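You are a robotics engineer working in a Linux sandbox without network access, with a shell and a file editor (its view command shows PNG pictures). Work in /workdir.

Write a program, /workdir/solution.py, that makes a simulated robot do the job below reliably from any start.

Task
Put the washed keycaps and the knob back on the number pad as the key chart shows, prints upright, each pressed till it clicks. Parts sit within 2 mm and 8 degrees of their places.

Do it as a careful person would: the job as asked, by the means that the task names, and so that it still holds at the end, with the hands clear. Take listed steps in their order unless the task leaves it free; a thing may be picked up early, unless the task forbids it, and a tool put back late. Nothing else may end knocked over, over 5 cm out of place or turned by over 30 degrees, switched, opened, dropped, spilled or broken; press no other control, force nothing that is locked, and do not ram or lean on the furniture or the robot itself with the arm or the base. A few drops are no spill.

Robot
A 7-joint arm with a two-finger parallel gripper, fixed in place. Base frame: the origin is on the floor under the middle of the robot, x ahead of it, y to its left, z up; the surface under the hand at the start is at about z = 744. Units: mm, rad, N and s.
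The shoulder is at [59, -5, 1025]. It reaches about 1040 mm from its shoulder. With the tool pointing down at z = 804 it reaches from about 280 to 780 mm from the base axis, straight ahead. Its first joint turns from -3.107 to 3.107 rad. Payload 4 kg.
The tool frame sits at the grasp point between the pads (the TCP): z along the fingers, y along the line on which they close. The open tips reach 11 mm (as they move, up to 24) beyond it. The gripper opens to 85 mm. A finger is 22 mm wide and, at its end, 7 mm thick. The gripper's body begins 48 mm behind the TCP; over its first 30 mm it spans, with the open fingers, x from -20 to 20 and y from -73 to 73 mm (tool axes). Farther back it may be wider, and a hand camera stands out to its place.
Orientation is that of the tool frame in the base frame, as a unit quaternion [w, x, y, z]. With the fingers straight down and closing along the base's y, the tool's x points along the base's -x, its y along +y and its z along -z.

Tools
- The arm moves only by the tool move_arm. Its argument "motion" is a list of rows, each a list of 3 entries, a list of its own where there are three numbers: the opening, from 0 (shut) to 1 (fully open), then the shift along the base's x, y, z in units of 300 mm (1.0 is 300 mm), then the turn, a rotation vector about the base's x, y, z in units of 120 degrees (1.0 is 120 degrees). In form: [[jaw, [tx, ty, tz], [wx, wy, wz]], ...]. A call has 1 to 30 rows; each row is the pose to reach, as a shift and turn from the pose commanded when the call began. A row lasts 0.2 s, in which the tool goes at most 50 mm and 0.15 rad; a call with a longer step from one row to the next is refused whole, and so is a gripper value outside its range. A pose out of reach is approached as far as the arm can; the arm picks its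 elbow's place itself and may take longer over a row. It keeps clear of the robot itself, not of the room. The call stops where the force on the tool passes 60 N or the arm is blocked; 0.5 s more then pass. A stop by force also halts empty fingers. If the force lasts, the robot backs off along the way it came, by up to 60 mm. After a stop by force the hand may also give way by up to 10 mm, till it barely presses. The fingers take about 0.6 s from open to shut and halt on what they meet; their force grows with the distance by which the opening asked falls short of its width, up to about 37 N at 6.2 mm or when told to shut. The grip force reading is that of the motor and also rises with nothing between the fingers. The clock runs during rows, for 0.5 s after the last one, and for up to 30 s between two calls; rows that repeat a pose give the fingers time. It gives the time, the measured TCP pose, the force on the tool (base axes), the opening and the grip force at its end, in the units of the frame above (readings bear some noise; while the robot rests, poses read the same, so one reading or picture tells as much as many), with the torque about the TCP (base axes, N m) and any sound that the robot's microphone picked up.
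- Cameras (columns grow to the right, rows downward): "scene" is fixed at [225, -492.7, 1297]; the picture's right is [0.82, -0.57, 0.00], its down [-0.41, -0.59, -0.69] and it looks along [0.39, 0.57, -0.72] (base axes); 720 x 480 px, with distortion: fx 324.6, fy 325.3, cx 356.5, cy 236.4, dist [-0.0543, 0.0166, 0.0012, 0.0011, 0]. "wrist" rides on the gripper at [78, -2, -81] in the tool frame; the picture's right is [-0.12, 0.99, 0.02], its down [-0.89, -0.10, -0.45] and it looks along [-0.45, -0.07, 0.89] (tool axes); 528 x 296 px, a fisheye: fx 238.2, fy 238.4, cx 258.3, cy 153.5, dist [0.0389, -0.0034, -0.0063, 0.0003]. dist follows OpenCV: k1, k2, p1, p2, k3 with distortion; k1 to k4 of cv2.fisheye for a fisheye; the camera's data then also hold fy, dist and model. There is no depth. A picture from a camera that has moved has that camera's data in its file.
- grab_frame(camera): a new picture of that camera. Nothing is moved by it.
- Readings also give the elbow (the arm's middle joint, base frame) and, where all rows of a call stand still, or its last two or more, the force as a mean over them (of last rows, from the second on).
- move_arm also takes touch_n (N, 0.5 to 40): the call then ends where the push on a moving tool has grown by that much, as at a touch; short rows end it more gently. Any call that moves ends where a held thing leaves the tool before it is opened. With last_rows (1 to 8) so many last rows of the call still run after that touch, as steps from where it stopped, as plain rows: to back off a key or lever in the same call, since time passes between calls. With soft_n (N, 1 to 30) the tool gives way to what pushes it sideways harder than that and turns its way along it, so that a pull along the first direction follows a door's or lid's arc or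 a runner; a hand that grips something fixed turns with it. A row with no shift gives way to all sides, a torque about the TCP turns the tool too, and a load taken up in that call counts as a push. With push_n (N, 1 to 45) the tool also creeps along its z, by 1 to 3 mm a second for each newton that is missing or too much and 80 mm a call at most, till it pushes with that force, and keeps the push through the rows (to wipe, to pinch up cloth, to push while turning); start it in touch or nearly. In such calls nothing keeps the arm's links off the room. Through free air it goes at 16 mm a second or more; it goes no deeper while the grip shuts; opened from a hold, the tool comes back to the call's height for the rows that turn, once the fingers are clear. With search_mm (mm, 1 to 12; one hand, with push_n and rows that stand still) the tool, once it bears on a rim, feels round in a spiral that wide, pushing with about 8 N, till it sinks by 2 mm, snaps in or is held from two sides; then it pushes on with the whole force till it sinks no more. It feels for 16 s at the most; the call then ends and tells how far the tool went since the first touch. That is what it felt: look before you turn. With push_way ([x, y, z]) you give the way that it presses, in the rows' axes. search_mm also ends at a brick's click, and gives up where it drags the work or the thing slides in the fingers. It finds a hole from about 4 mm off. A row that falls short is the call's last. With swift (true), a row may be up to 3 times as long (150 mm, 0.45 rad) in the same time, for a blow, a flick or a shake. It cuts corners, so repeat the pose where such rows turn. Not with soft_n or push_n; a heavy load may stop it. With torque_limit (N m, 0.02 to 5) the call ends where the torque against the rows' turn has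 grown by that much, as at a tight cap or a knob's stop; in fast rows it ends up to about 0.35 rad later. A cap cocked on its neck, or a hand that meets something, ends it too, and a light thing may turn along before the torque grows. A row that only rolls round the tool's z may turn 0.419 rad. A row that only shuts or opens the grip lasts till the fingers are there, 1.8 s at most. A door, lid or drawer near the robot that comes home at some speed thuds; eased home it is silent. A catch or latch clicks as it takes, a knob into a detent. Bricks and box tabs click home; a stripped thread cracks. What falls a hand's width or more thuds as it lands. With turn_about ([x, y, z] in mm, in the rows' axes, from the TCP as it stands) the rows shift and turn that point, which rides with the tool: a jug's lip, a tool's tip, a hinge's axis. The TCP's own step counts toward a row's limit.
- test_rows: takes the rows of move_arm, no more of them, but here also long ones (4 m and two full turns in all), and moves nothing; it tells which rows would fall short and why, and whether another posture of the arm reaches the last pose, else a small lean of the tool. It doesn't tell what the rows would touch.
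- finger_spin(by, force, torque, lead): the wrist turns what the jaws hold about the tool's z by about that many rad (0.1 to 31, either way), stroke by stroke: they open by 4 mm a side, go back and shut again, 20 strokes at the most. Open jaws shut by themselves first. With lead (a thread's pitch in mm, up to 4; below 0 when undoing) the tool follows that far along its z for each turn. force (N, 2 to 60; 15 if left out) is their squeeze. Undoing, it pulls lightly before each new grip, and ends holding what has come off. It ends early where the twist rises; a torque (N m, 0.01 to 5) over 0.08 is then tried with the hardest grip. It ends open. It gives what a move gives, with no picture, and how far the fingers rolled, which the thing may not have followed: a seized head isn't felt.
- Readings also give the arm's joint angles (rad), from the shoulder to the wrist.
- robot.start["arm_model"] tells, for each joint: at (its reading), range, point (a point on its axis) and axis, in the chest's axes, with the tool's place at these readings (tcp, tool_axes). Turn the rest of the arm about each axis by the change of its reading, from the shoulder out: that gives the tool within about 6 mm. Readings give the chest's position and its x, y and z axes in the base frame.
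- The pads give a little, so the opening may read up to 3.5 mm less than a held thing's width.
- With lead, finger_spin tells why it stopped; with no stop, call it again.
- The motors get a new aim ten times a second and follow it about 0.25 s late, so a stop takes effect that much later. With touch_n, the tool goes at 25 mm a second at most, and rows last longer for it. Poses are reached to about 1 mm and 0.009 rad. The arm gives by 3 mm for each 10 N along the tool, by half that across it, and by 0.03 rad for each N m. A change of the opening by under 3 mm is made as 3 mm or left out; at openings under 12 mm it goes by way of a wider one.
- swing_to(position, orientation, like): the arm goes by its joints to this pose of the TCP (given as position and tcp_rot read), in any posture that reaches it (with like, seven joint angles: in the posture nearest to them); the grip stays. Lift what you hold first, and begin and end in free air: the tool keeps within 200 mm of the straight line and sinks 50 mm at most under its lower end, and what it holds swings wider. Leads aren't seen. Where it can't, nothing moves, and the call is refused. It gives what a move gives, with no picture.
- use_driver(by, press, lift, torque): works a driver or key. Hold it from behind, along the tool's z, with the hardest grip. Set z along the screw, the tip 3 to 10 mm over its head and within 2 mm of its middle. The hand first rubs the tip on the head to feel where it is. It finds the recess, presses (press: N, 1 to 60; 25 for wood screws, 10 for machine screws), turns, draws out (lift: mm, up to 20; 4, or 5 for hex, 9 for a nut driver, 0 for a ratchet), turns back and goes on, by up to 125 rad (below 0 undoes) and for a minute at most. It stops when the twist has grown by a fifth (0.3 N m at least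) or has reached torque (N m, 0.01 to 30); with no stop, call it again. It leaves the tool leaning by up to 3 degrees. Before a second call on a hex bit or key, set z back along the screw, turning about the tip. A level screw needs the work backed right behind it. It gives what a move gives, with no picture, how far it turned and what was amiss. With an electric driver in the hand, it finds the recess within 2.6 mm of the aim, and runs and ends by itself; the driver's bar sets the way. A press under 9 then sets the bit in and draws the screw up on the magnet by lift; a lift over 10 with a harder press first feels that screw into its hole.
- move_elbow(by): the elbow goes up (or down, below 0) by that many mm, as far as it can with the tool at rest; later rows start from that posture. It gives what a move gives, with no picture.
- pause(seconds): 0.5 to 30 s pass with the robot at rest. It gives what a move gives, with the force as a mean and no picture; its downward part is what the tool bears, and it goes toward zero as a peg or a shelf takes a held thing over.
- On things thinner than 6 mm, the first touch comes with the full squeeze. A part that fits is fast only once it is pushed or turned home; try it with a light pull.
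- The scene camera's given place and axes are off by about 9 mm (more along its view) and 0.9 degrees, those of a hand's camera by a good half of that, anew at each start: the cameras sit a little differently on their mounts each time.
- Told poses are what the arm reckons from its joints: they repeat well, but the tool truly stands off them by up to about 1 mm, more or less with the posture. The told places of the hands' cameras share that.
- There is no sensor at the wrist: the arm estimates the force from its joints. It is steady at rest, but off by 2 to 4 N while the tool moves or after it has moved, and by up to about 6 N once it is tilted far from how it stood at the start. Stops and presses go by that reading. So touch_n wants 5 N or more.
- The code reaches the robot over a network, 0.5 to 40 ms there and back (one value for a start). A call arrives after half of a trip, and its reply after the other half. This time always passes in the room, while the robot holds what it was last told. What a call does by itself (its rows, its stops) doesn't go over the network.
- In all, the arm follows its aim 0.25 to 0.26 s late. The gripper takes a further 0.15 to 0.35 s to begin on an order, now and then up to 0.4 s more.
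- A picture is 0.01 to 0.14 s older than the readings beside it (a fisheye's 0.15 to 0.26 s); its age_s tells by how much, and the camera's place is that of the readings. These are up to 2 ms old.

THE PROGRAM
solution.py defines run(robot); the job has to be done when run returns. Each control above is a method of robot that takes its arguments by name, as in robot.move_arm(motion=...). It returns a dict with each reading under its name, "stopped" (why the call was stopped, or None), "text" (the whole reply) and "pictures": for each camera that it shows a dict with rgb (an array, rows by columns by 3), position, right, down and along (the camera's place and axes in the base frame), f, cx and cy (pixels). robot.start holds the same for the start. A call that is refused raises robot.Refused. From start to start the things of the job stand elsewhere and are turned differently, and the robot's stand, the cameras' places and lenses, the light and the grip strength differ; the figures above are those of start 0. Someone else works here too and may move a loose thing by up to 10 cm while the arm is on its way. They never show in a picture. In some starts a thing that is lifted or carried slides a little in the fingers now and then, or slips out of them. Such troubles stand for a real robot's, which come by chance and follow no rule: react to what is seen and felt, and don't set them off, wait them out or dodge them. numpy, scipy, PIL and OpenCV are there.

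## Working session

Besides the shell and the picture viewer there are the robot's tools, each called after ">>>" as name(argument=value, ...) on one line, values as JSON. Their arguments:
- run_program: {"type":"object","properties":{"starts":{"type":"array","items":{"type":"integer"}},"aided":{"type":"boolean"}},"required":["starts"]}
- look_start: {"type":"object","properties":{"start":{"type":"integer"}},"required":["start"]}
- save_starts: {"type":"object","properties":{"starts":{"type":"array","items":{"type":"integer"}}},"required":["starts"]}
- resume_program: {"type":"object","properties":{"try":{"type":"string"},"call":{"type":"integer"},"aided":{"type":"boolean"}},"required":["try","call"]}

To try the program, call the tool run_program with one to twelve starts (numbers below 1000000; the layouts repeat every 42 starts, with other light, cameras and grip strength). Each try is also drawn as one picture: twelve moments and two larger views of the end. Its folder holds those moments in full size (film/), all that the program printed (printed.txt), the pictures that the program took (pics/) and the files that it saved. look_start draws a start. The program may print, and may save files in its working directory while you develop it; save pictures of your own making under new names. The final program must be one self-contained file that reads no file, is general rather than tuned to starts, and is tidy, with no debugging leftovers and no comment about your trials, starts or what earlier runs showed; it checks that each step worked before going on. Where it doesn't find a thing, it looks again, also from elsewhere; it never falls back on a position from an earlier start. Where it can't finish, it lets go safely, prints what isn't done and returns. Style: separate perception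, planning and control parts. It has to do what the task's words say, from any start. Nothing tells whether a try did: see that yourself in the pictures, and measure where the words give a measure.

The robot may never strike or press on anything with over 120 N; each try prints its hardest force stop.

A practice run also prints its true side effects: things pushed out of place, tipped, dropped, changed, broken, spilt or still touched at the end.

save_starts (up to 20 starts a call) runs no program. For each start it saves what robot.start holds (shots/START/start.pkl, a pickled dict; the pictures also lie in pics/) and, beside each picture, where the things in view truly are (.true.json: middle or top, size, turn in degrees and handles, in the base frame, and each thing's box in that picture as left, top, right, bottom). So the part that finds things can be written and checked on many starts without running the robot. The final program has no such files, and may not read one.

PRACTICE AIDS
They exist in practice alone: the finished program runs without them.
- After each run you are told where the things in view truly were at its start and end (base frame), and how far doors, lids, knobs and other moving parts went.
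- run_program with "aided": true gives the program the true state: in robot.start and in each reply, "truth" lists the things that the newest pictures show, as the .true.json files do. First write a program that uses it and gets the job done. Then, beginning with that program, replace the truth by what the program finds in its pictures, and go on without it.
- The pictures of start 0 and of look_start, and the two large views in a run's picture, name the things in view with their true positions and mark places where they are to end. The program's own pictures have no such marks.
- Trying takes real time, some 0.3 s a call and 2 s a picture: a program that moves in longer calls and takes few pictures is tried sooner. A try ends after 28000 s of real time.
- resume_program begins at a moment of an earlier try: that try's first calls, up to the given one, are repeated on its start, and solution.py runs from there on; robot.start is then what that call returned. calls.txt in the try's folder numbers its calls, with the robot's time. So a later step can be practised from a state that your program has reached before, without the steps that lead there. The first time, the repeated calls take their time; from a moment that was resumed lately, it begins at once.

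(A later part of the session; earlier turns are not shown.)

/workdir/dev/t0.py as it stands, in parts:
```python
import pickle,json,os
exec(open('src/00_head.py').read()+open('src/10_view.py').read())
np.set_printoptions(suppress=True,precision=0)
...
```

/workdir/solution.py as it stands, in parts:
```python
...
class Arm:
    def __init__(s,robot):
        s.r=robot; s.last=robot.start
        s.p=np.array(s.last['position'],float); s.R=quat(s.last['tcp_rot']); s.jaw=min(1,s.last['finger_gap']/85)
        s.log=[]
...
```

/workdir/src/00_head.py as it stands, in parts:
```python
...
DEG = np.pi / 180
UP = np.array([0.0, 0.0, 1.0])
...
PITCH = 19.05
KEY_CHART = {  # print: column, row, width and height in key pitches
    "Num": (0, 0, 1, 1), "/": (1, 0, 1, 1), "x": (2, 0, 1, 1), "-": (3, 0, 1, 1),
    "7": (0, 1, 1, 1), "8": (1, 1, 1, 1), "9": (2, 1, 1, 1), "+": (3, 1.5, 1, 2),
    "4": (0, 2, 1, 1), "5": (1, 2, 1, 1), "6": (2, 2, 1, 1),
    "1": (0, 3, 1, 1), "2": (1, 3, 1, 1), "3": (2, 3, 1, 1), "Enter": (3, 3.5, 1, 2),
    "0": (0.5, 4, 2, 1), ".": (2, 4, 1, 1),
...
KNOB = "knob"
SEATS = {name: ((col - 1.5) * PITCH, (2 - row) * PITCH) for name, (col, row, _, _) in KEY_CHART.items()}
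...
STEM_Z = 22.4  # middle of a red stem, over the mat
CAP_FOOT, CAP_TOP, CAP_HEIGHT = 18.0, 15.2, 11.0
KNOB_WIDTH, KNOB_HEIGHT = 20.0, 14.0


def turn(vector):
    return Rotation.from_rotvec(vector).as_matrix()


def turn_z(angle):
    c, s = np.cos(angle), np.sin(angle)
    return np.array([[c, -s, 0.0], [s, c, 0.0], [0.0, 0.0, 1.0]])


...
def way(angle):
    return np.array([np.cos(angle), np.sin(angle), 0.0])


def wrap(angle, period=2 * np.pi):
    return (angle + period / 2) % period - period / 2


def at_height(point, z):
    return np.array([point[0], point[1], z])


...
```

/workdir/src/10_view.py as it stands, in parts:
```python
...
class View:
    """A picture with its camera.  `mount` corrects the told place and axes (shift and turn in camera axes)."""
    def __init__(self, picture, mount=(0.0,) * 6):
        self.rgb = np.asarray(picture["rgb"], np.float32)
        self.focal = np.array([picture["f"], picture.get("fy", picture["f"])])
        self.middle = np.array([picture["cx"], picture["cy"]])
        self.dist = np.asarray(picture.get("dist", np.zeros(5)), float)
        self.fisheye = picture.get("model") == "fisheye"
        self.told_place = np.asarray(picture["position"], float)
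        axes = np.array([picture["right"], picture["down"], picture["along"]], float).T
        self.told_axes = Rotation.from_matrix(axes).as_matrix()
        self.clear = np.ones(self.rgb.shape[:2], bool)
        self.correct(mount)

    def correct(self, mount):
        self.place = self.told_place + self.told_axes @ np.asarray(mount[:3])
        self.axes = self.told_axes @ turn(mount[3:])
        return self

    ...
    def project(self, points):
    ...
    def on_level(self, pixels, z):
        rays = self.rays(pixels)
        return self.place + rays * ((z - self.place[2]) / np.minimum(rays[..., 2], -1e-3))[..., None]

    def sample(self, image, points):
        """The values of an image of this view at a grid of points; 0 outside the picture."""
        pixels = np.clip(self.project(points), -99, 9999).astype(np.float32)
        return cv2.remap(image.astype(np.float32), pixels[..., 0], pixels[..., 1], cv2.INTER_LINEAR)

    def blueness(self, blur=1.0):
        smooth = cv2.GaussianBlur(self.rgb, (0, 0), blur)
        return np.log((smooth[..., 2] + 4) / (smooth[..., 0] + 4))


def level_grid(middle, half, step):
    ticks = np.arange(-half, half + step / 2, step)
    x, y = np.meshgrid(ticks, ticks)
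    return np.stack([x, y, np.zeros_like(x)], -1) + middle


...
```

View /workdir/out/a.png

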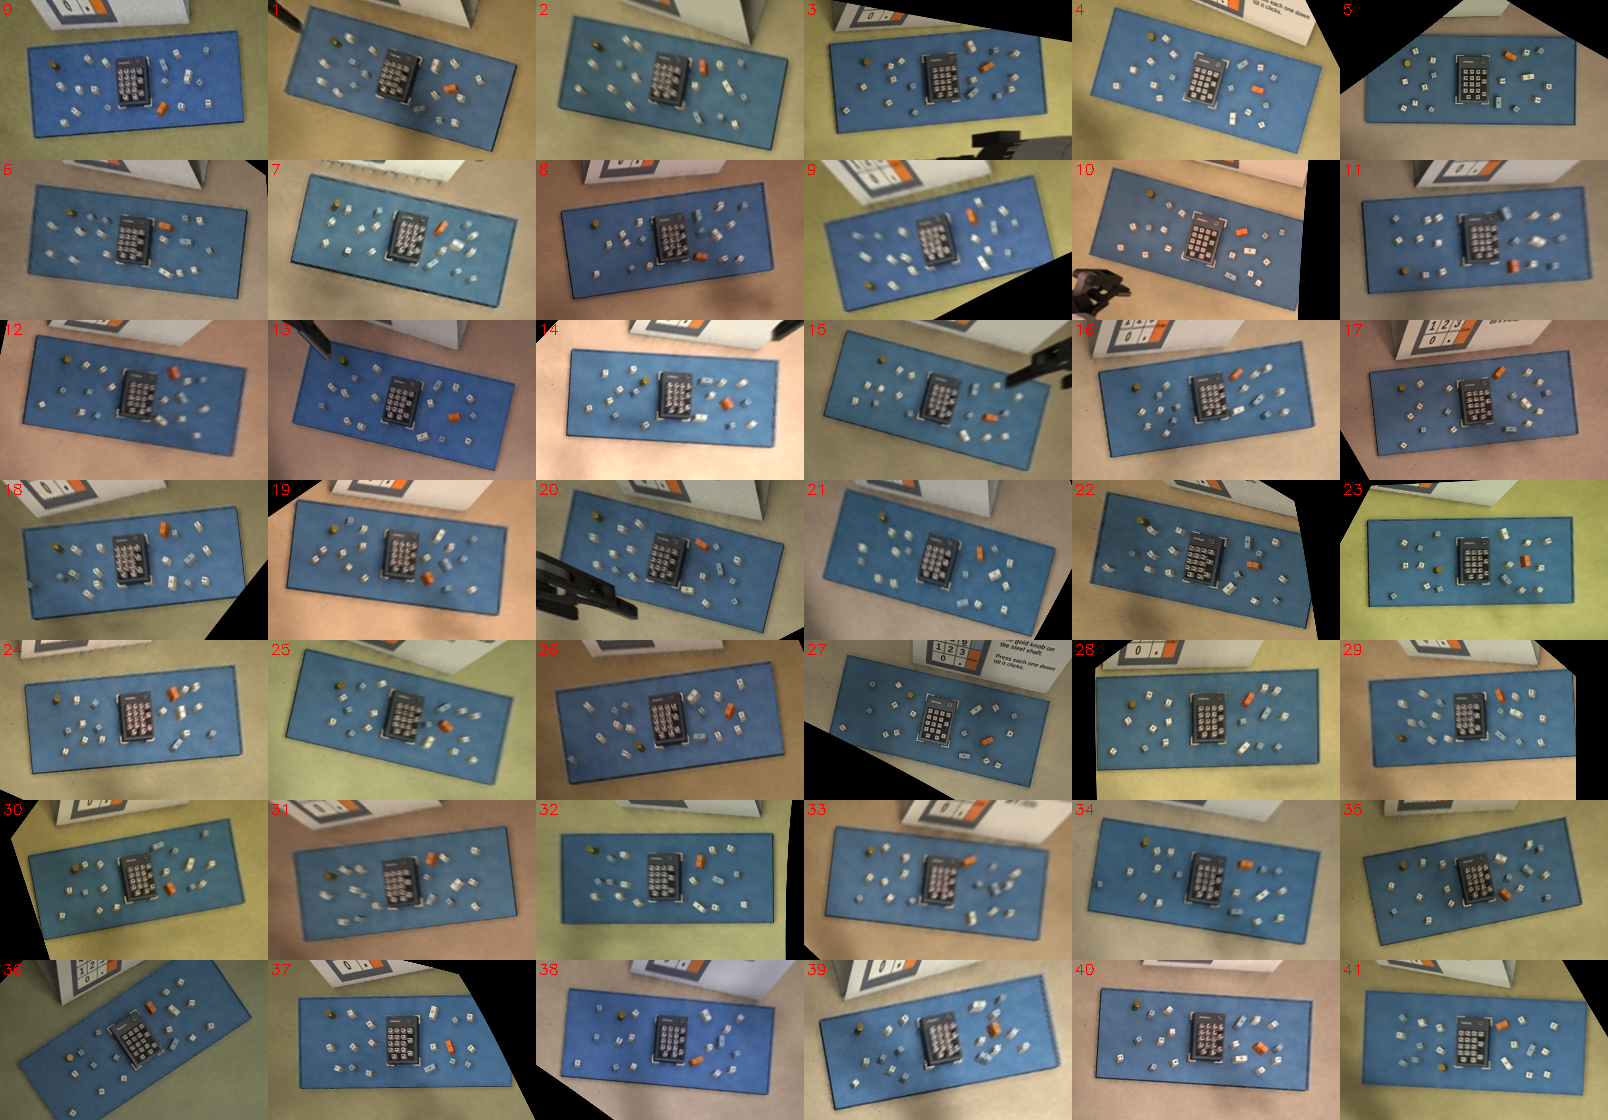

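```bash
cd /workdir && cat > src/20_pad.py <<'E'
@dataclass
class Pad:
    """The number pad: the point on the mat under the middle of its keys, its turn and its scale."""
    origin: np.ndarray
    yaw: float
    scale: float

    @property
    def axes(self):
        return turn_z(self.yaw)

    def world(self, points):
        return np.asarray(points, float) * self.scale @ self.axes.T + self.origin

    def local(self, points):
        return (np.asarray(points, float) - self.origin) @ self.axes / self.scale

    def stems(self, names=KEY_CHART):
        return self.world(np.reshape([(*SEATS[name], STEM_Z) for name in names], (-1, 3)))


def red_spots(view):
    """The middles of the small red spots in a view, in pixels."""
    smooth = cv2.GaussianBlur(view.rgb, (0, 0), 0.7)
    red = (smooth[..., 0] - smooth[..., 1:].max(-1)) / (smooth[..., 0] + 10)
    cast = cv2.medianBlur(np.uint8(np.clip(red * 200 + 100, 0, 255)), 25) / 200 - 0.5
    red = (red - cast) / (1 - cast) * view.clear
    labels, count = ndimage.label(red > 0.3)
    sizes = np.bincount(labels.ravel(), minlength=count + 1)
    cut = set(labels[~ndimage.binary_erosion(view.clear, iterations=2)])
    chosen = [label for label in range(1, count + 1) if 4 <= sizes[label] <= 250 and label not in cut]
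    weight = np.clip((red - 0.15) / 0.3, 0, 1)
    middles = ndimage.center_of_mass(weight, ndimage.grey_dilation(labels, 3), chosen)
    return np.reshape(middles, (-1, 2))[:, ::-1]


def find_pad(view, mat_z):
    """Match the pattern of the bare stems to the red spots of one view; None if it isn't there."""
    spots = view.on_level(red_spots(view), mat_z + STEM_Z) @ [1, 1j, 0]
    model = np.array([complex(*SEATS[name]) for name in KEY_CHART])
    best, best_merit = None, 11.0
    for a, b in np.argwhere(np.triu(abs(abs(spots[:, None] - spots) / PITCH - 1) < 0.25)):
        for i, j in np.argwhere(abs(abs(model[:, None] - model) - PITCH) < 0.1):
            factor = (spots[b] - spots[a]) / (model[j] - model[i])
            misses = abs((model - model[i])[:, None] * factor + spots[a] - spots)
            merit = np.clip(1 - (misses.min(1) / 6) ** 2, 0, 1).sum()
            if merit > best_merit:
                found = misses.min(1) < 6
                best, best_merit = np.polyfit(model[found], spots[misses.argmin(1)[found]], 1), merit
    if best is None:
        return None
    return Pad(np.array([best[1].real, best[1].imag, mat_z]), float(np.angle(best[0])), abs(best[0]))


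def match_stems(view, stems, within):
    """Which of these stems the view shows within some mm of where they are expected, and at which pixels."""
    pixels = red_spots(view)
    if not len(pixels) or not len(stems):
        return np.zeros(0, int), np.zeros((0, 2))
    misses = np.linalg.norm(stems[:, None] - view.on_level(pixels, stems[0, 2]), axis=-1)
    found = np.flatnonzero(misses.min(1) < within)
    return found, pixels[misses.argmin(1)[found]]


def calibrate(views, pad):
    """Solve for the pad and the hand camera's mount together.  Returns them, or None if the views disagree."""
    sightings = []
    for view in views:
        rough = find_pad(view, pad.origin[2])
        if rough is not None:
            sightings.append((view, *match_stems(view, rough.stems(), 3.0)))
    if len(sightings) < len(views) - 1:
        return None

    def misses(x):
        stems = Pad(x[:3], x[3], x[4]).stems()
        seen = [(view.correct(x[5:]).project(stems[found]) - pixels).ravel() for view, found, pixels in sightings]
        return np.concatenate(seen + [x[5:8] / 8, x[8:] / (0.8 * DEG)])

    result = least_squares(misses, np.r_[pad.origin, pad.yaw, pad.scale, np.zeros(6)], loss="soft_l1", x_scale="jac")
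    if np.percentile(abs(result.fun), 90) > 1.5:
        return None
    return Pad(result.x[:3], result.x[3], result.x[4]), result.x[5:]


E
cat > src/30_parts.py <<'E'
@dataclass
class Part:
    """A cap or the knob: the middle of its top and its axes (x to the print's right, y to its top, z out)."""
    name: str
    top: np.ndarray
    axes: np.ndarray
    scale: float
    misfit: float = 0.0
    evidence: dict = field(default_factory=dict)

    @property
    def yaw(self):
        return float(np.arctan2(self.axes[1, 0] - self.axes[0, 1], self.axes[0, 0] + self.axes[1, 1]))

    @property
    def tilt(self):
        return float(np.arccos(np.clip(self.axes[2, 2], -1, 1)))

    @property
    def height(self):
        return (KNOB_HEIGHT if self.name == KNOB else CAP_HEIGHT) * self.scale

    @property
    def middle(self):
        return self.top - self.axes[:, 2] * self.height / 2

    def size(self, depth):
        """Its widths along its x and y at some depth under its top."""
        if self.name == KNOB:
            return np.full(2, KNOB_WIDTH * self.scale)
        side = CAP_TOP + (CAP_FOOT - CAP_TOP) * depth / self.height
        return (side + (np.array(KEY_CHART[self.name][2:]) - 1) * PITCH) * self.scale

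    def ring(self, depth):
        """The corners of its outline at some depth under its top, counterclockwise."""
        if self.name == KNOB:
            corners = np.array([way(angle)[:2] for angle in np.arange(16) * np.pi / 8])
        else:
            corners = np.array([[1, -1], [1, 1], [-1, 1], [-1, -1]])
        return self.top + corners * self.size(depth) / 2 @ self.axes[:, :2].T - depth * self.axes[:, 2]

    def moved(self, shift=(0, 0, 0), twist=(0, 0, 0)):
        return replace(self, top=self.top + shift, axes=turn(twist) @ self.axes)


@lru_cache(maxsize=None)
def print_image(name, blur_tenths):
    """A cap's print at ten pixels a mm, with the middle of the top at (100, 100) and its y along the rows."""
    image = np.zeros((804, 804), np.uint8)
    width, strokes = PRINTS[name]
    for stroke in strokes.split("|"):
        points = np.array([point.split(",") for point in stroke.split()], float)
        curve = CubicSpline(np.linspace(0, 1, len(points)), points)(np.linspace(0, 1, 60))
        cv2.polylines(image, [np.int32(np.round(curve * 40 + 401.5))], False, 255, round(width * 40))
    image = cv2.resize(image.astype(np.float32) / 255, (201, 201), interpolation=cv2.INTER_AREA)
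    return cv2.GaussianBlur(image, (0, 0), blur_tenths)


class Patch:
    """The pixels around a part.  A pose is judged by how well flat faces, ink and a smooth ground explain them."""
    BLUR = 1.0

    def __init__(self, view, part, margin):
        self.view = view
        corners = view.project(np.vstack([part.ring(0), part.ring(part.height)]))
        inside = np.zeros(view.clear.shape, np.uint8)
        cv2.fillConvexPoly(inside, cv2.convexHull(np.int32(np.round(corners * 16))), 1, shift=4)
        self.pixel_mm = np.linalg.norm(part.top - view.place) / view.focal[0]
        near = cv2.distanceTransform(1 - inside, cv2.DIST_L2, 3) <= margin / self.pixel_mm
        self.shown = (inside & view.clear).sum() / max(cv2.contourArea(cv2.convexHull(np.float32(corners))), 1)
        pixels = np.argwhere(near & view.clear)[:, ::-1]
        self.colours = view.rgb[pixels[:, 1], pixels[:, 0]].astype(float)
        self.rays = view.rays(pixels)
        x, y = ((pixels - corners.mean(0)) * self.pixel_mm / 10).T
        self.ramps = np.stack([np.ones_like(x), x, y, x * x, x * y, y * y], 1)

    def _within(self, starts, ends):
        """How many pixels each ray passes inside of each edge."""
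        normals = np.cross(ends - self.view.place, starts - self.view.place)
        return self.rays @ (normals / np.linalg.norm(normals, axis=1)[:, None]).T * self.view.focal[0]

    def _ink(self, part):
        rays, eye = self.rays @ part.axes, (self.view.place - part.top) @ part.axes
        spots = (eye[:2] - rays[:, :2] * (eye[2] / np.minimum(rays[:, 2:], -0.05))) / part.scale * 10 + 100
        image = print_image(part.name, round(self.BLUR * self.pixel_mm * 10))
        return ndimage.map_coordinates(image, spots.T[::-1], order=1)

    def layers(self, part, inked):
        top, foot = part.ring(0), part.ring(part.height)
        over_top = ndtr(self._within(top, np.roll(top, -1, 0)) / self.BLUR)
        in_foot = self._within(foot, np.roll(foot, -1, 0))
        past_edge = ndtr(self._within(top, foot) / self.BLUR)
        sides = np.maximum(ndtr(in_foot / self.BLUR) - over_top, 0) * np.maximum(past_edge - np.roll(past_edge, -1, 1), 0)
        face = (over_top.min(1) if part.name == KNOB else over_top.prod(1))[:, None]
        body = np.minimum(face + sides.sum(1, keepdims=True), 1)
        shadow = np.exp(np.minimum(in_foot.min(1, keepdims=True), 0) * self.pixel_mm / 2.5)
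        ink = self._ink(part)[:, None] if inked and part.name != KNOB else 0 * face
        ground = (1 - body) * self.ramps
        return np.hstack([ink, body * self.ramps[:, :3], face * self.ramps, sides, ground, shadow * ground[:, :3]])

    def explain(self, part, inked=True):
        """The layers' best colours and what they leave unexplained."""
        layers = self.layers(part, inked)
        paints = np.linalg.solve(layers.T @ layers + 0.3 * np.eye(layers.shape[1]), layers.T @ self.colours)
        return paints, (self.colours - layers @ paints).ravel()

    def error(self, part, inked=True):
        return float(np.mean(self.explain(part, inked)[1] ** 2))


def fit_part(patches, part, freedoms, inked=True, rounds=8):
    """Move a part along its freedoms (rows of shift and twist, each about 1 mm) till it best explains the patches."""
    def misses(pose):
        return np.concatenate([patch.explain(pose, inked)[1] for patch in patches])

    def stepped(amounts):
        motion = amounts @ freedoms
        return part.moved(motion[:3], motion[3:])

    now = misses(part)
    for _ in range(rounds):
        slopes = np.stack([(misses(stepped(nudge)) - now) / 0.03 for nudge in 0.03 * np.eye(len(freedoms))], 1)
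        step = -np.linalg.solve(slopes.T @ slopes + np.eye(len(freedoms)), slopes.T @ now)
        step /= max(1.0, abs(step).max())
        tried = [(pose, misses(pose)) for pose in (stepped(step), stepped(2.5 * step))]
        pose, then = min(tried, key=lambda option: option[1] @ option[1])
        if then @ then >= now @ now:
            break
        part, now = pose, then
        if abs(step).max() < 0.01:
            break
    contrast = np.mean([patch.colours.var(0).mean() for patch in patches])
    return replace(part, misfit=float(np.mean(now ** 2) / contrast))


def freedoms(shifts, twists=()):
    return np.array([np.r_[axis, 0, 0, 0] for axis in shifts] + [np.r_[0, 0, 0, axis] / 10 for axis in twists])


ON_LEVEL = freedoms(np.eye(3)[:2], [UP])


E
cat > dev/t1.py <<'E'
import pickle,json,os,time
exec(''.join(open(f'src/{f}').read() for f in ['00_head.py','10_view.py','20_pad.py','30_parts.py']))
np.set_printoptions(suppress=True,precision=2,linewidth=200)
L=pickle.load(open('runs/005_start0/log.pkl','rb'))
V=[View(r['pictures']['wrist']) for t,r,l in L if t=='pad']
pad=find_pad(V[0],744); print(pad)
pad,mount=calibrate(V,pad); print(pad,mount)
V=[View(r['pictures']['wrist'],mount) for t,r,l in L]
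T=json.load(open('shots/0/pics/000_scene.true.json'))['things']+[dict(centre=[655,-220,755],yaw=84)]
names='Num / x - + Enter 0 . 1 2 3 4 5 6 7 8 9'.split()
obs=[]
for n,t in zip(names,T):
    p=Part(n,at_height(t['centre'],760.4),turn_z(t['yaw']*DEG),pad.scale)
    vs=[v for v in V if np.linalg.norm(v.place-p.top)<175 and 25<v.project(p.top)[1]<165]
    t0=time.time()
    for _ in range(3):
        P=[Patch(v,p,3) for v in vs]; p=fit_part(P,p,ON_LEVEL,inked=False)
    each=[fit_part([q],p,ON_LEVEL,inked=False) for q in P]
    print(n,len(vs),(p.top-t['centre'])[:2],round(wrap(p.yaw-t['yaw']*DEG)/DEG,1),np.std([e.top[:2] for e in each],0),np.std([wrap(e.yaw-p.yaw)/DEG for e in each]).round(1),round(p.misfit,2))
    obs+=list(zip(P,each))
from scipy.optimize import minimize
def f(x):
    global CAP_FOOT,CAP_TOP
    CAP_FOOT,CAP_TOP,Patch.BLUR=x
    return sum(q.error(e,False) for q,e in obs)
print(minimize(f,[18,15.2,1],method='Nelder-Mead',options=dict(xatol=.01,fatol=.5)).x)
ims=[]
for n in names:
    acc=[]
    for q,e in obs:
        if e.name==n:
            G=level_grid(np.zeros(3),10,0.1)*e.scale@e.axes.T+e.top; im=q.view.sample(q.view.rgb,G).mean(-1); acc.append(im/np.percentile(im[40:160,40:160],80))
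    im=cv2.resize(np.clip(np.mean(acc,0)[::-1]*200,0,255).astype(np.uint8),(301,301)); im=cv2.cvtColor(im,cv2.COLOR_GRAY2BGR)
    for k in range(0,301,30): im[k,::3]=(0,0,255) if k==150 else (255,120,0); im[::3,k]=(0,0,255) if k==150 else (255,120,0)
    ims.append(im[25:-25,25:-25])
ims.append(ims[0]*0)
cv2.imwrite('out/a.png',np.vstack([np.hstack(ims[i:i+6]) for i in (0,6,12)]))
E
export OMP_NUM_THREADS=1; time python3 dev/t1.py
```

```text
Pad(origin=array([701.55, -83.61, 744.  ]), yaw=-1.5041079610565617, scale=np.float64(0.9327856657503079))
Pad(origin=array([699.71, -86.3 , 750.  ]), yaw=np.float64(-1.5088864324116669), scale=np.float64(0.946367618873027)) [-4.19  5.36 -7.6   0.01  0.    0.01]
Num 5 [-0.08  0.65] -0.4 [0.29 0.31] 0.4 0.1
/ 2 [-0.37 -0.25] 0.3 [0.22 0.06] 0.1 0.15
x 5 [-0.18  0.91] 0.2 [0.3  0.29] 0.7 0.13
- 5 [0.06 0.59] 0.2 [0.38 0.43] 0.2 0.11
+ 3 [-0.45  1.33] -0.8 [0.46 0.44] 0.0 0.11
Enter 3 [0.17 0.73] 0.0 [0.2  0.41] 0.0 0.04
0 3 [-0.04  0.51] -0.5 [0.14 0.2 ] 0.3 0.14
. 4 [-0.17  0.25] 0.0 [0.27 0.58] 0.3 0.1
1 3 [-0.72  0.66] -0.4 [0.32 0.36] 0.3 0.18
2 2 [0.02 0.39] 0.2 [0.2  0.41] 0.1 0.17
3 3 [-0.68  0.19] 0.3 [0.14 0.23] 0.2 0.21
4 6 [-0.3   0.27] -0.3 [0.42 0.35] 0.3 0.19
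5 2 [-0.77  0.37] -1.0 [0.04 0.13] 0.4 0.19
6 3 [0.52 0.77] -0.1 [0.15 0.13] 0.5 0.17
7 2 [0.17 1.74] -0.4 [0.54 0.33] 0.6 0.14
8 5 [-0.39  1.08] -0.9 [0.49 0.48] 0.8 0.2
9 5 [-0.84 -7.04] -2.0 [0.33 0.77] 6.4 0.33
[18.11 14.59  0.74]
real	0m5.715s
user	0m5.534s
sys	0m0.128s
```

View /workdir/out/a.png

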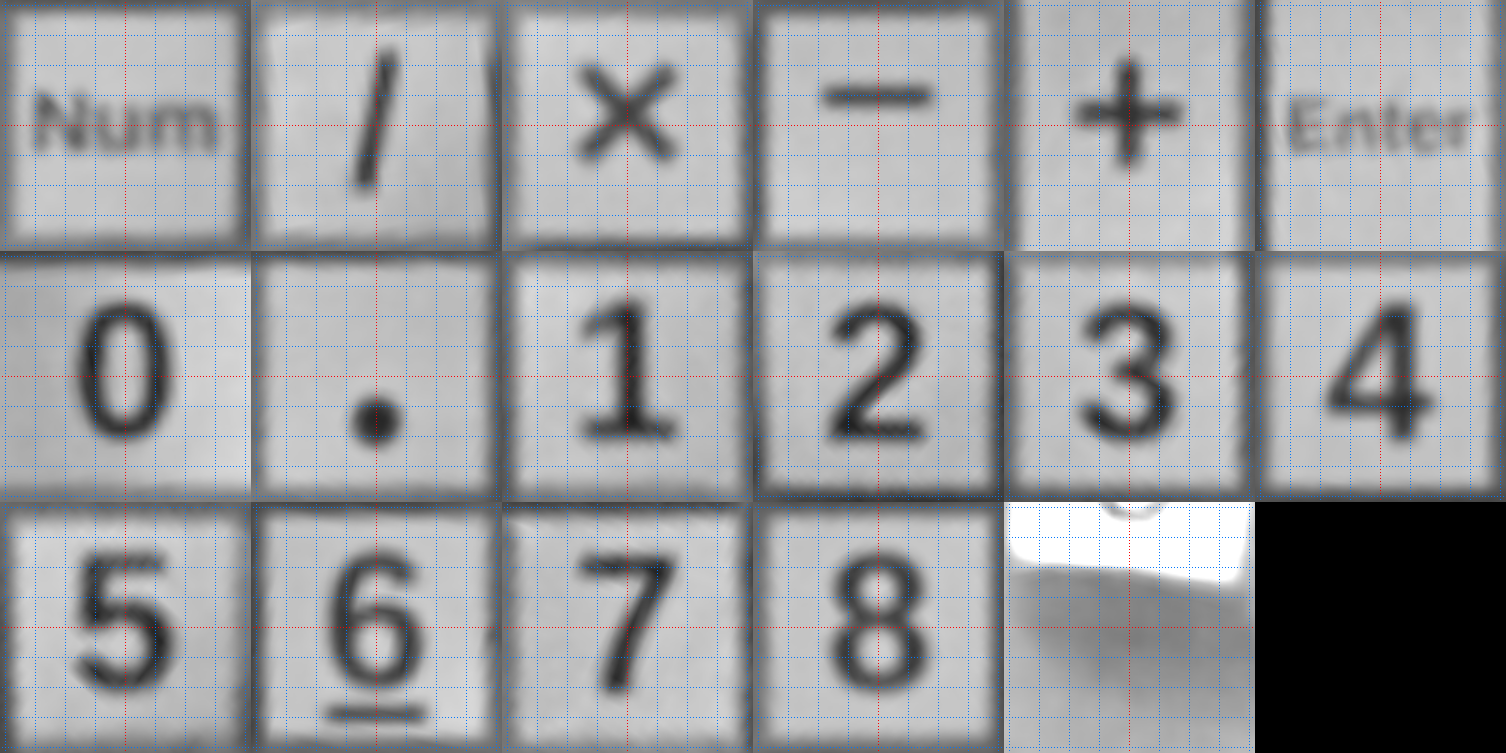

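```bash
cd /workdir && python3 - <<'E'
s=open('src/00_head.py').read()
s=s.replace('''CAP_FOOT, CAP_TOP, CAP_HEIGHT = 18.0, 15.2, 11.0
KNOB_WIDTH, KNOB_HEIGHT = 20.0, 14.0
''','''CAP_FOOT, CAP_TOP, CAP_HEIGHT = 18.0, 14.6, 11.0
KNOB_WIDTH, KNOB_HEIGHT = 20.0, 14.0
CAP_HOME_Z, KNOB_HOME_Z = 32.0, 33.0  # the tops of parts that have clicked home
CLICK_TRAVEL = 1.3
CASE = ((-47.0, -56.5, 0.0), (47.0, 86.5, 16.0))
KEY_FIELD = ((-36.0, -45.5, 0.0), (36.0, 45.5, 25.0))
MAT_X, MAT_Y = (-325.0, 325.0), (-120.0, 150.0)

#PRINTS
# Finger axes are the tool's, with the origin between the finger tips.
TIP_REACH = 22.4  # from the TCP to the tips of nearly shut fingers
FULL_GAP = 85.0
FINGERS_DOWN = np.diag([1.0, -1.0, -1.0])
''')
s+='''@dataclass
class Pose:
    """Where the finger tips are, and the tool's axes.  The camera stands out along the tool's x."""
    tip: np.ndarray
    axes: np.ndarray

    @classmethod
    def of(cls, tip, heading, lean=(0, 0, 0)):
        return cls(np.asarray(tip, float), turn(lean) @ turn_z(heading) @ FINGERS_DOWN)

    @property
    def lean(self):
        axis = np.cross(-UP, self.axes[:, 2])
        return axis / (np.linalg.norm(axis) + 1e-12) * np.arccos(np.clip(-self.axes[2, 2], -1, 1))

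    @property
    def heading(self):
        camera_side = turn(-self.lean) @ self.axes[:, 0]
        return float(np.arctan2(camera_side[1], camera_side[0]))

    @property
    def tcp(self):
        return self.tip - TIP_REACH * self.axes[:, 2]

    def world(self, points):
        return np.asarray(points, float) @ self.axes.T + self.tip

    def moved(self, shift=(0, 0, 0), twist=(0, 0, 0)):
        return Pose(self.tip + shift, turn(twist) @ self.axes)

    def at_height(self, z):
        return Pose(at_height(self.tip, z), self.axes)


@lru_cache(maxsize=None)
def hand_blocks(gap):
    """Points on the blocks that make up the fingers and the gripper's body, in finger axes."""
    def block(x, y, z):
        ticks = [np.linspace(low, high, 2 + int((high - low) / 6)) for low, high in (x, y, z)]
        return np.stack(np.meshgrid(*ticks), -1).reshape(-1, 3)

    inner = gap / 2
    drawn_back = 57.5 - np.sqrt(57.5 ** 2 - (inner - 5.5) ** 2)
    finger = [block((-11, 11), (inner, inner + 7.5), (-38, 0)),
              block((-8, 8), (inner + 7, inner + 15), (-38, -16)),
              block((-20, 20), (inner + 1, inner + 34), (-60, -38)),
              block((-20, 20), (0, 73), (-84, -62))]
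    return [points * [1, side, 1] - drawn_back * UP for points in finger for side in (1, -1)]


'''
open('src/00_head.py','w').write(s)
s=open('src/10_view.py').read()
s=s.replace('''    def blueness(self''','''    def outline(self, points):
        """The mask of the pixels that a convex body covers."""
        corners = cv2.convexHull(np.int32(np.round(self.project(points) * 16)))
        return cv2.fillConvexPoly(np.zeros(self.clear.shape, np.uint8), corners, 1, shift=4) > 0

    def hide_hand(self, pose, gap):
        """Leave out the pixels that show the hand or lie outside the lens's circle."""
        rows, columns = np.indices(self.clear.shape)
        self.clear = np.hypot(columns - self.middle[0], rows - self.middle[1]) < 0.47 * self.clear.shape[1]
        for points in hand_blocks(round(gap, 1)):
            self.clear &= ~ndimage.binary_dilation(self.outline(pose.world(points)), iterations=2)
        return self

    def blueness(self''')
open('src/10_view.py','w').write(s)
s=open('src/30_parts.py').read()
a=s.index('    BLUR = 1.0'); b=s.index('        self.ramps')
s=s[:a]+'''    BLUR = 0.8

    def __init__(self, view, points, margin):
        self.view = view
        inside = view.outline(points)
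        self.pixel_mm = np.linalg.norm(points.mean(0) - view.place) / view.focal[0]
        near = cv2.distanceTransform(np.uint8(~inside), cv2.DIST_L2, 3) <= margin / self.pixel_mm
        whole = cv2.contourArea(cv2.convexHull(np.float32(view.project(points))))
        self.shown = (inside & view.clear).sum() / max(whole, inside.sum(), 1)
        pixels = np.argwhere(near & view.clear)[:, ::-1]
        self.colours = view.rgb[pixels[:, 1], pixels[:, 0]].astype(float)
        self.rays = view.rays(pixels)
        x, y = ((pixels - view.project(points.mean(0))) * self.pixel_mm / 10).T
'''+s[b:]
s=s.replace('''    def moved(self''','''    def corners(self):
        return np.vstack([self.ring(0), self.ring(self.height)])

    def moved(self''')
s+='''def box_corners(box):
    return np.stack(np.meshgrid(*np.transpose(box)), -1).reshape(-1, 3)


def find_blobs(view, pad, middle, half):
    """Part-sized patches whose colour stands out from the mat or table around them, as points at half a cap's height."""
    grid = level_grid(at_height(middle, pad.origin[2] + CAP_HEIGHT / 2), half, 1.0)
    usable = view.clear & ~view.outline(pad.world(box_corners(CASE)))
    usable &= ~view.outline(pad.world(box_corners(KEY_FIELD) * [1.03, 1.03, 1.3]))
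    steep = np.linalg.norm((grid - view.place)[..., :2], axis=-1) < 1.3 * (view.place[2] - pad.origin[2])
    seen = (view.sample(usable, grid) > 0.99) & steep
    if seen.sum() < 400:
        return []
    blueness = view.sample(view.blueness(), grid)
    blueness[~seen] = np.percentile(blueness[seen], 70)
    ground = cv2.medianBlur(np.uint8(np.clip(blueness * 80 + 128, 0, 255)), 61) / 80 - 1.6
    disc = cv2.getStructuringElement(cv2.MORPH_ELLIPSE, (7, 7))
    labels, count = ndimage.label(ndimage.binary_opening(ndimage.binary_fill_holes(abs(blueness - ground) > 0.17) & seen, disc))
    blobs = [grid[labels == label] for label in range(1, count + 1)]
    return [blob for blob in blobs if 130 < len(blob) < 1500]


def read_print(patch, shapes, names):
    """Try each print each way round on the fitted shapes.  The evidence holds the log error of every reading."""
    readings = []
    for shape in shapes:
        for name in names:
            for quarter in range(1 if name == KNOB else 4):
                part = replace(shape, name=name, axes=shape.axes @ turn_z(quarter * np.pi / 2))
                if np.allclose(np.roll(part.size(0), quarter), shape.size(0)):
                    readings.append((patch.error(part), part))
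    readings.sort(key=lambda reading: reading[0])
    fits = sorted((fit_part([patch], part, ON_LEVEL, rounds=4) for _, part in readings[:6]), key=lambda fit: fit.misfit)
    return replace(fits[0], evidence=[(fit.name, fit.yaw, np.log(fit.misfit / fits[0].misfit)) for fit in fits])


def identify(view, blob, pad, names):
    """The part, out of these names, that best explains a blob; None if the view cuts it off."""
    patch = Patch(view, blob, 3.0)
    spread, directions = np.linalg.eigh(np.cov(blob[:, :2].T))
    starts = [("5", yaw * DEG) for yaw in (0, 30, 60)] + [(KNOB, 0)] if spread[1] < 75 else []
    if spread[1] > 50:
        starts.append(("0", np.arctan2(directions[1, 1], directions[0, 1])))
    shapes = {}
    for name, yaw in starts:
        part = Part(name, blob.mean(0), turn_z(yaw), pad.scale)
        part.top[2] = pad.origin[2] + part.height
        part = fit_part([patch], part, ON_LEVEL, inked=False)
        if name not in shapes or part.misfit < shapes[name].misfit:
            shapes[name] = part
    part = read_print(patch, shapes.values(), SEATS)
    return part if Patch(view, part.corners(), 0).shown > 0.93 else None


'''
s=s.replace("evidence: dict = field(default_factory=dict)","evidence: list = field(default_factory=list)")
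open('src/30_parts.py','w').write(s)
E
cat > src/prints.txt <<'E'
# Each print as pen strokes on the cap's top: the pen's width, and curves through points x,y.
PRINTS = {
    "Num": (0.7, "-5.4,-1.5 -5.4,1.8|-5.3,1.8 -3.1,-1.5|-3,-1.5 -3,1.8|-1.4,0.9 -1.4,-0.6 -0.8,-1.6 0.3,-0.9|0.4,0.9 0.4,-1.5|2,0.9 2,-1.5|2.1,0.3 3.1,1 3.7,0 3.7,-1.5|3.8,0.3 4.8,1 5.4,0 5.4,-1.5"),
    "/": (1.4, "0.7,4.6 -0.8,-3.8"),
    "x": (1.5, "-2.5,3.3 2.5,-1.7|-2.5,-1.7 2.5,3.3"),
    "-": (1.3, "-2.9,1.9 2.9,1.9"),
    "+": (1.5, "-2.8,0.8 2.8,0.8|0,3.7 0,-2.1"),
    "Enter": (0.6, "-5.6,-1.4 -5.6,1.4|-5.6,1.4 -3.5,1.4|-5.6,0 -3.7,0|-5.6,-1.4 -3.5,-1.4|-2.3,0.7 -2.3,-1.4|-2.2,0.2 -1.3,0.7 -0.7,0 -0.7,-1.4|0.7,1.3 0.7,-0.6 1.2,-1.5|0.3,0.7 1.2,0.7|2.2,-0.3 3.8,-0.3|3.8,-0.2 3,0.7 2.2,-0.4 2.9,-1.5 3.7,-1.1|5,0.7 5,-1.4|5,0.1 6,0.7"),
    ".": (3.2, "0,-3 0,-3"),
    "0": (1.6, "0,4.3 1.7,3.1 2.2,0.4 1.7,-2.3 0,-3.5|0,4.3 -1.7,3.1 -2.2,0.4 -1.7,-2.3 0,-3.5"),
    "1": (1.6, "0.3,4.2 0.3,-3.4|-2.3,-3.5 2.6,-3.5|0.2,4.3 -2.3,2.8"),
    "2": (1.6, "-2.2,2.9 0,4.3 2,2.4 0.6,0.1 -1.3,-1.5 -2.3,-3.3|-2.3,-3.4 2.4,-3.4"),
    "3": (1.6, "-2.2,3 0,4.3 2,2.8 1,0.9 -0.5,0.5|-0.5,0.5 1.3,0.1 2.2,-1.9 0,-3.5 -2.3,-2.1"),
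    "4": (1.6, "1.5,4.2 1.5,-3.4|1,4.2 -2.7,-1.4|-2.7,-1.6 2.8,-1.6"),
    "5": (1.6, "2,4.2 -1.8,4.2|-1.8,4.2 -2.1,0.8|-1.8,0.7 0.6,1.3 2.3,-1 0.4,-3.5 -2.3,-2.3"),
    "6": (1.5, "1.9,3.3 0,4.3 -2,2 -2.1,-1.2 0,-3.5|0,-3.5 2,-2.2 1.8,0.4 0,1.1 -2,-0.4|-2.8,-5.8 2.8,-5.8"),
    "7": (1.6, "-2.4,4.2 2.4,4.2|2.3,3.9 0.1,0.2 -0.7,-3.4"),
    "8": (1.5, "0,4.3 1.8,3.4 1.6,1.4 0,0.6|0,4.3 -1.8,3.4 -1.6,1.4 0,0.6|0,0.6 2,-0.5 2,-2.6 0,-3.6|0,0.6 -2,-0.5 -2,-2.6 0,-3.6"),
    "9": (1.5, "-1.9,-2.5 0,-3.5 2,-1.2 2.1,2 0,4.3|0,4.3 -2,3 -1.8,0.4 0,-0.3 2,1.2|-2.8,-5.8 2.8,-5.8"),
}
E
cat > dev/build.py <<'E'
import sys,glob,re
def source(dev=True):
    s=''.join(open(f).read() for f in sorted(glob.glob('/workdir/src/[0-9]*.py')))
    s=s.replace('#PRINTS\n',open('/workdir/src/prints.txt').read()+'\n')
    if not dev: s=''.join(l for l in s.splitlines(True) if '#DEV' not in l)
    return s.rstrip()+'\n'
if __name__=='__main__':
    dev='final' not in sys.argv
    s=source(dev)
    if dev: s+=open('/workdir/dev/wrap.py').read()+''.join(open(f).read() for f in sys.argv[1:])
    open('/workdir/solution.py','w').write(s); compile(s,'s','exec')
E
cat > dev/t2.py <<'E'
import pickle,json,os,time,build
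exec(build.source())
np.set_printoptions(suppress=True,precision=2,linewidth=200)
v=View(pickle.load(open('shots/0/start.pkl','rb'))['pictures']['scene'])
bl,br=v.on_level([[410,154],[524,218]],744); u=(br-bl)/np.linalg.norm(br-bl); print(bl,br)
for px,b in (((457,54),bl),((604,102),br)):
    d=v.rays(px); t=v.place+d*((b-v.place)@u)/(d@u); print(t-b)
def pose(l):
    q=l['tcp_rot'];R=Rotation.from_quat([*q[1:],q[0]]).as_matrix(); return Pose(np.array(l['position'])+TIP_REACH*R[:,2],R)
L=pickle.load(open('runs/005_start0/log.pkl','rb'))
V=[View(r['pictures']['wrist']) for t,r,l in L if t=='pad']
pad,mount=calibrate(V,find_pad(V[0],744))
L=pickle.load(open('runs/004_start0/log.pkl','rb')); L=[L[0],L[4],L[5],pickle.load(open('runs/006_start0/log.pkl','rb'))[0]]
ims=[]
for t,r,l in L:
    v=View(r['pictures']['wrist'],mount).hide_hand(pose(l),l['finger_gap'])
    im=v.rgb.copy(); im[~v.clear]+=(50,0,0); im=cv2.resize(np.clip(im*1.3,0,255).astype(np.uint8),None,fx=1.6,fy=1.6)
    t0=time.time()
    for b in find_blobs(v,pad,v.place,260):
        p=identify(v,b,pad,SEATS)
        if p:
            c=np.int32((v.project(p.ring(0))+.5)*1.6); cv2.polylines(im,[c],True,(0,255,0)); cv2.line(im,c[1],c[2],(255,0,0),2)
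            cv2.putText(im,f'{p.name} {p.misfit:.2f} {p.evidence[1][2]:.2f}',c.min(0)-[20,5],0,.45,(255,255,0))
    print(time.time()-t0); ims.append(im)
cv2.imwrite('out/a.png',np.vstack([np.hstack(ims[i:i+2]) for i in (0,2)])[...,::-1])
E
export OMP_NUM_THREADS=1; python3 dev/t2.py
```

```text
[868.85 148.06 744.  ] [ 913.79 -240.43  744.  ]
[151.63  17.54 263.05]
[189.02  21.87 247.36]
1.8073618412017822
1.2270655632019043
1.2013702392578125
1.773031234741211
```

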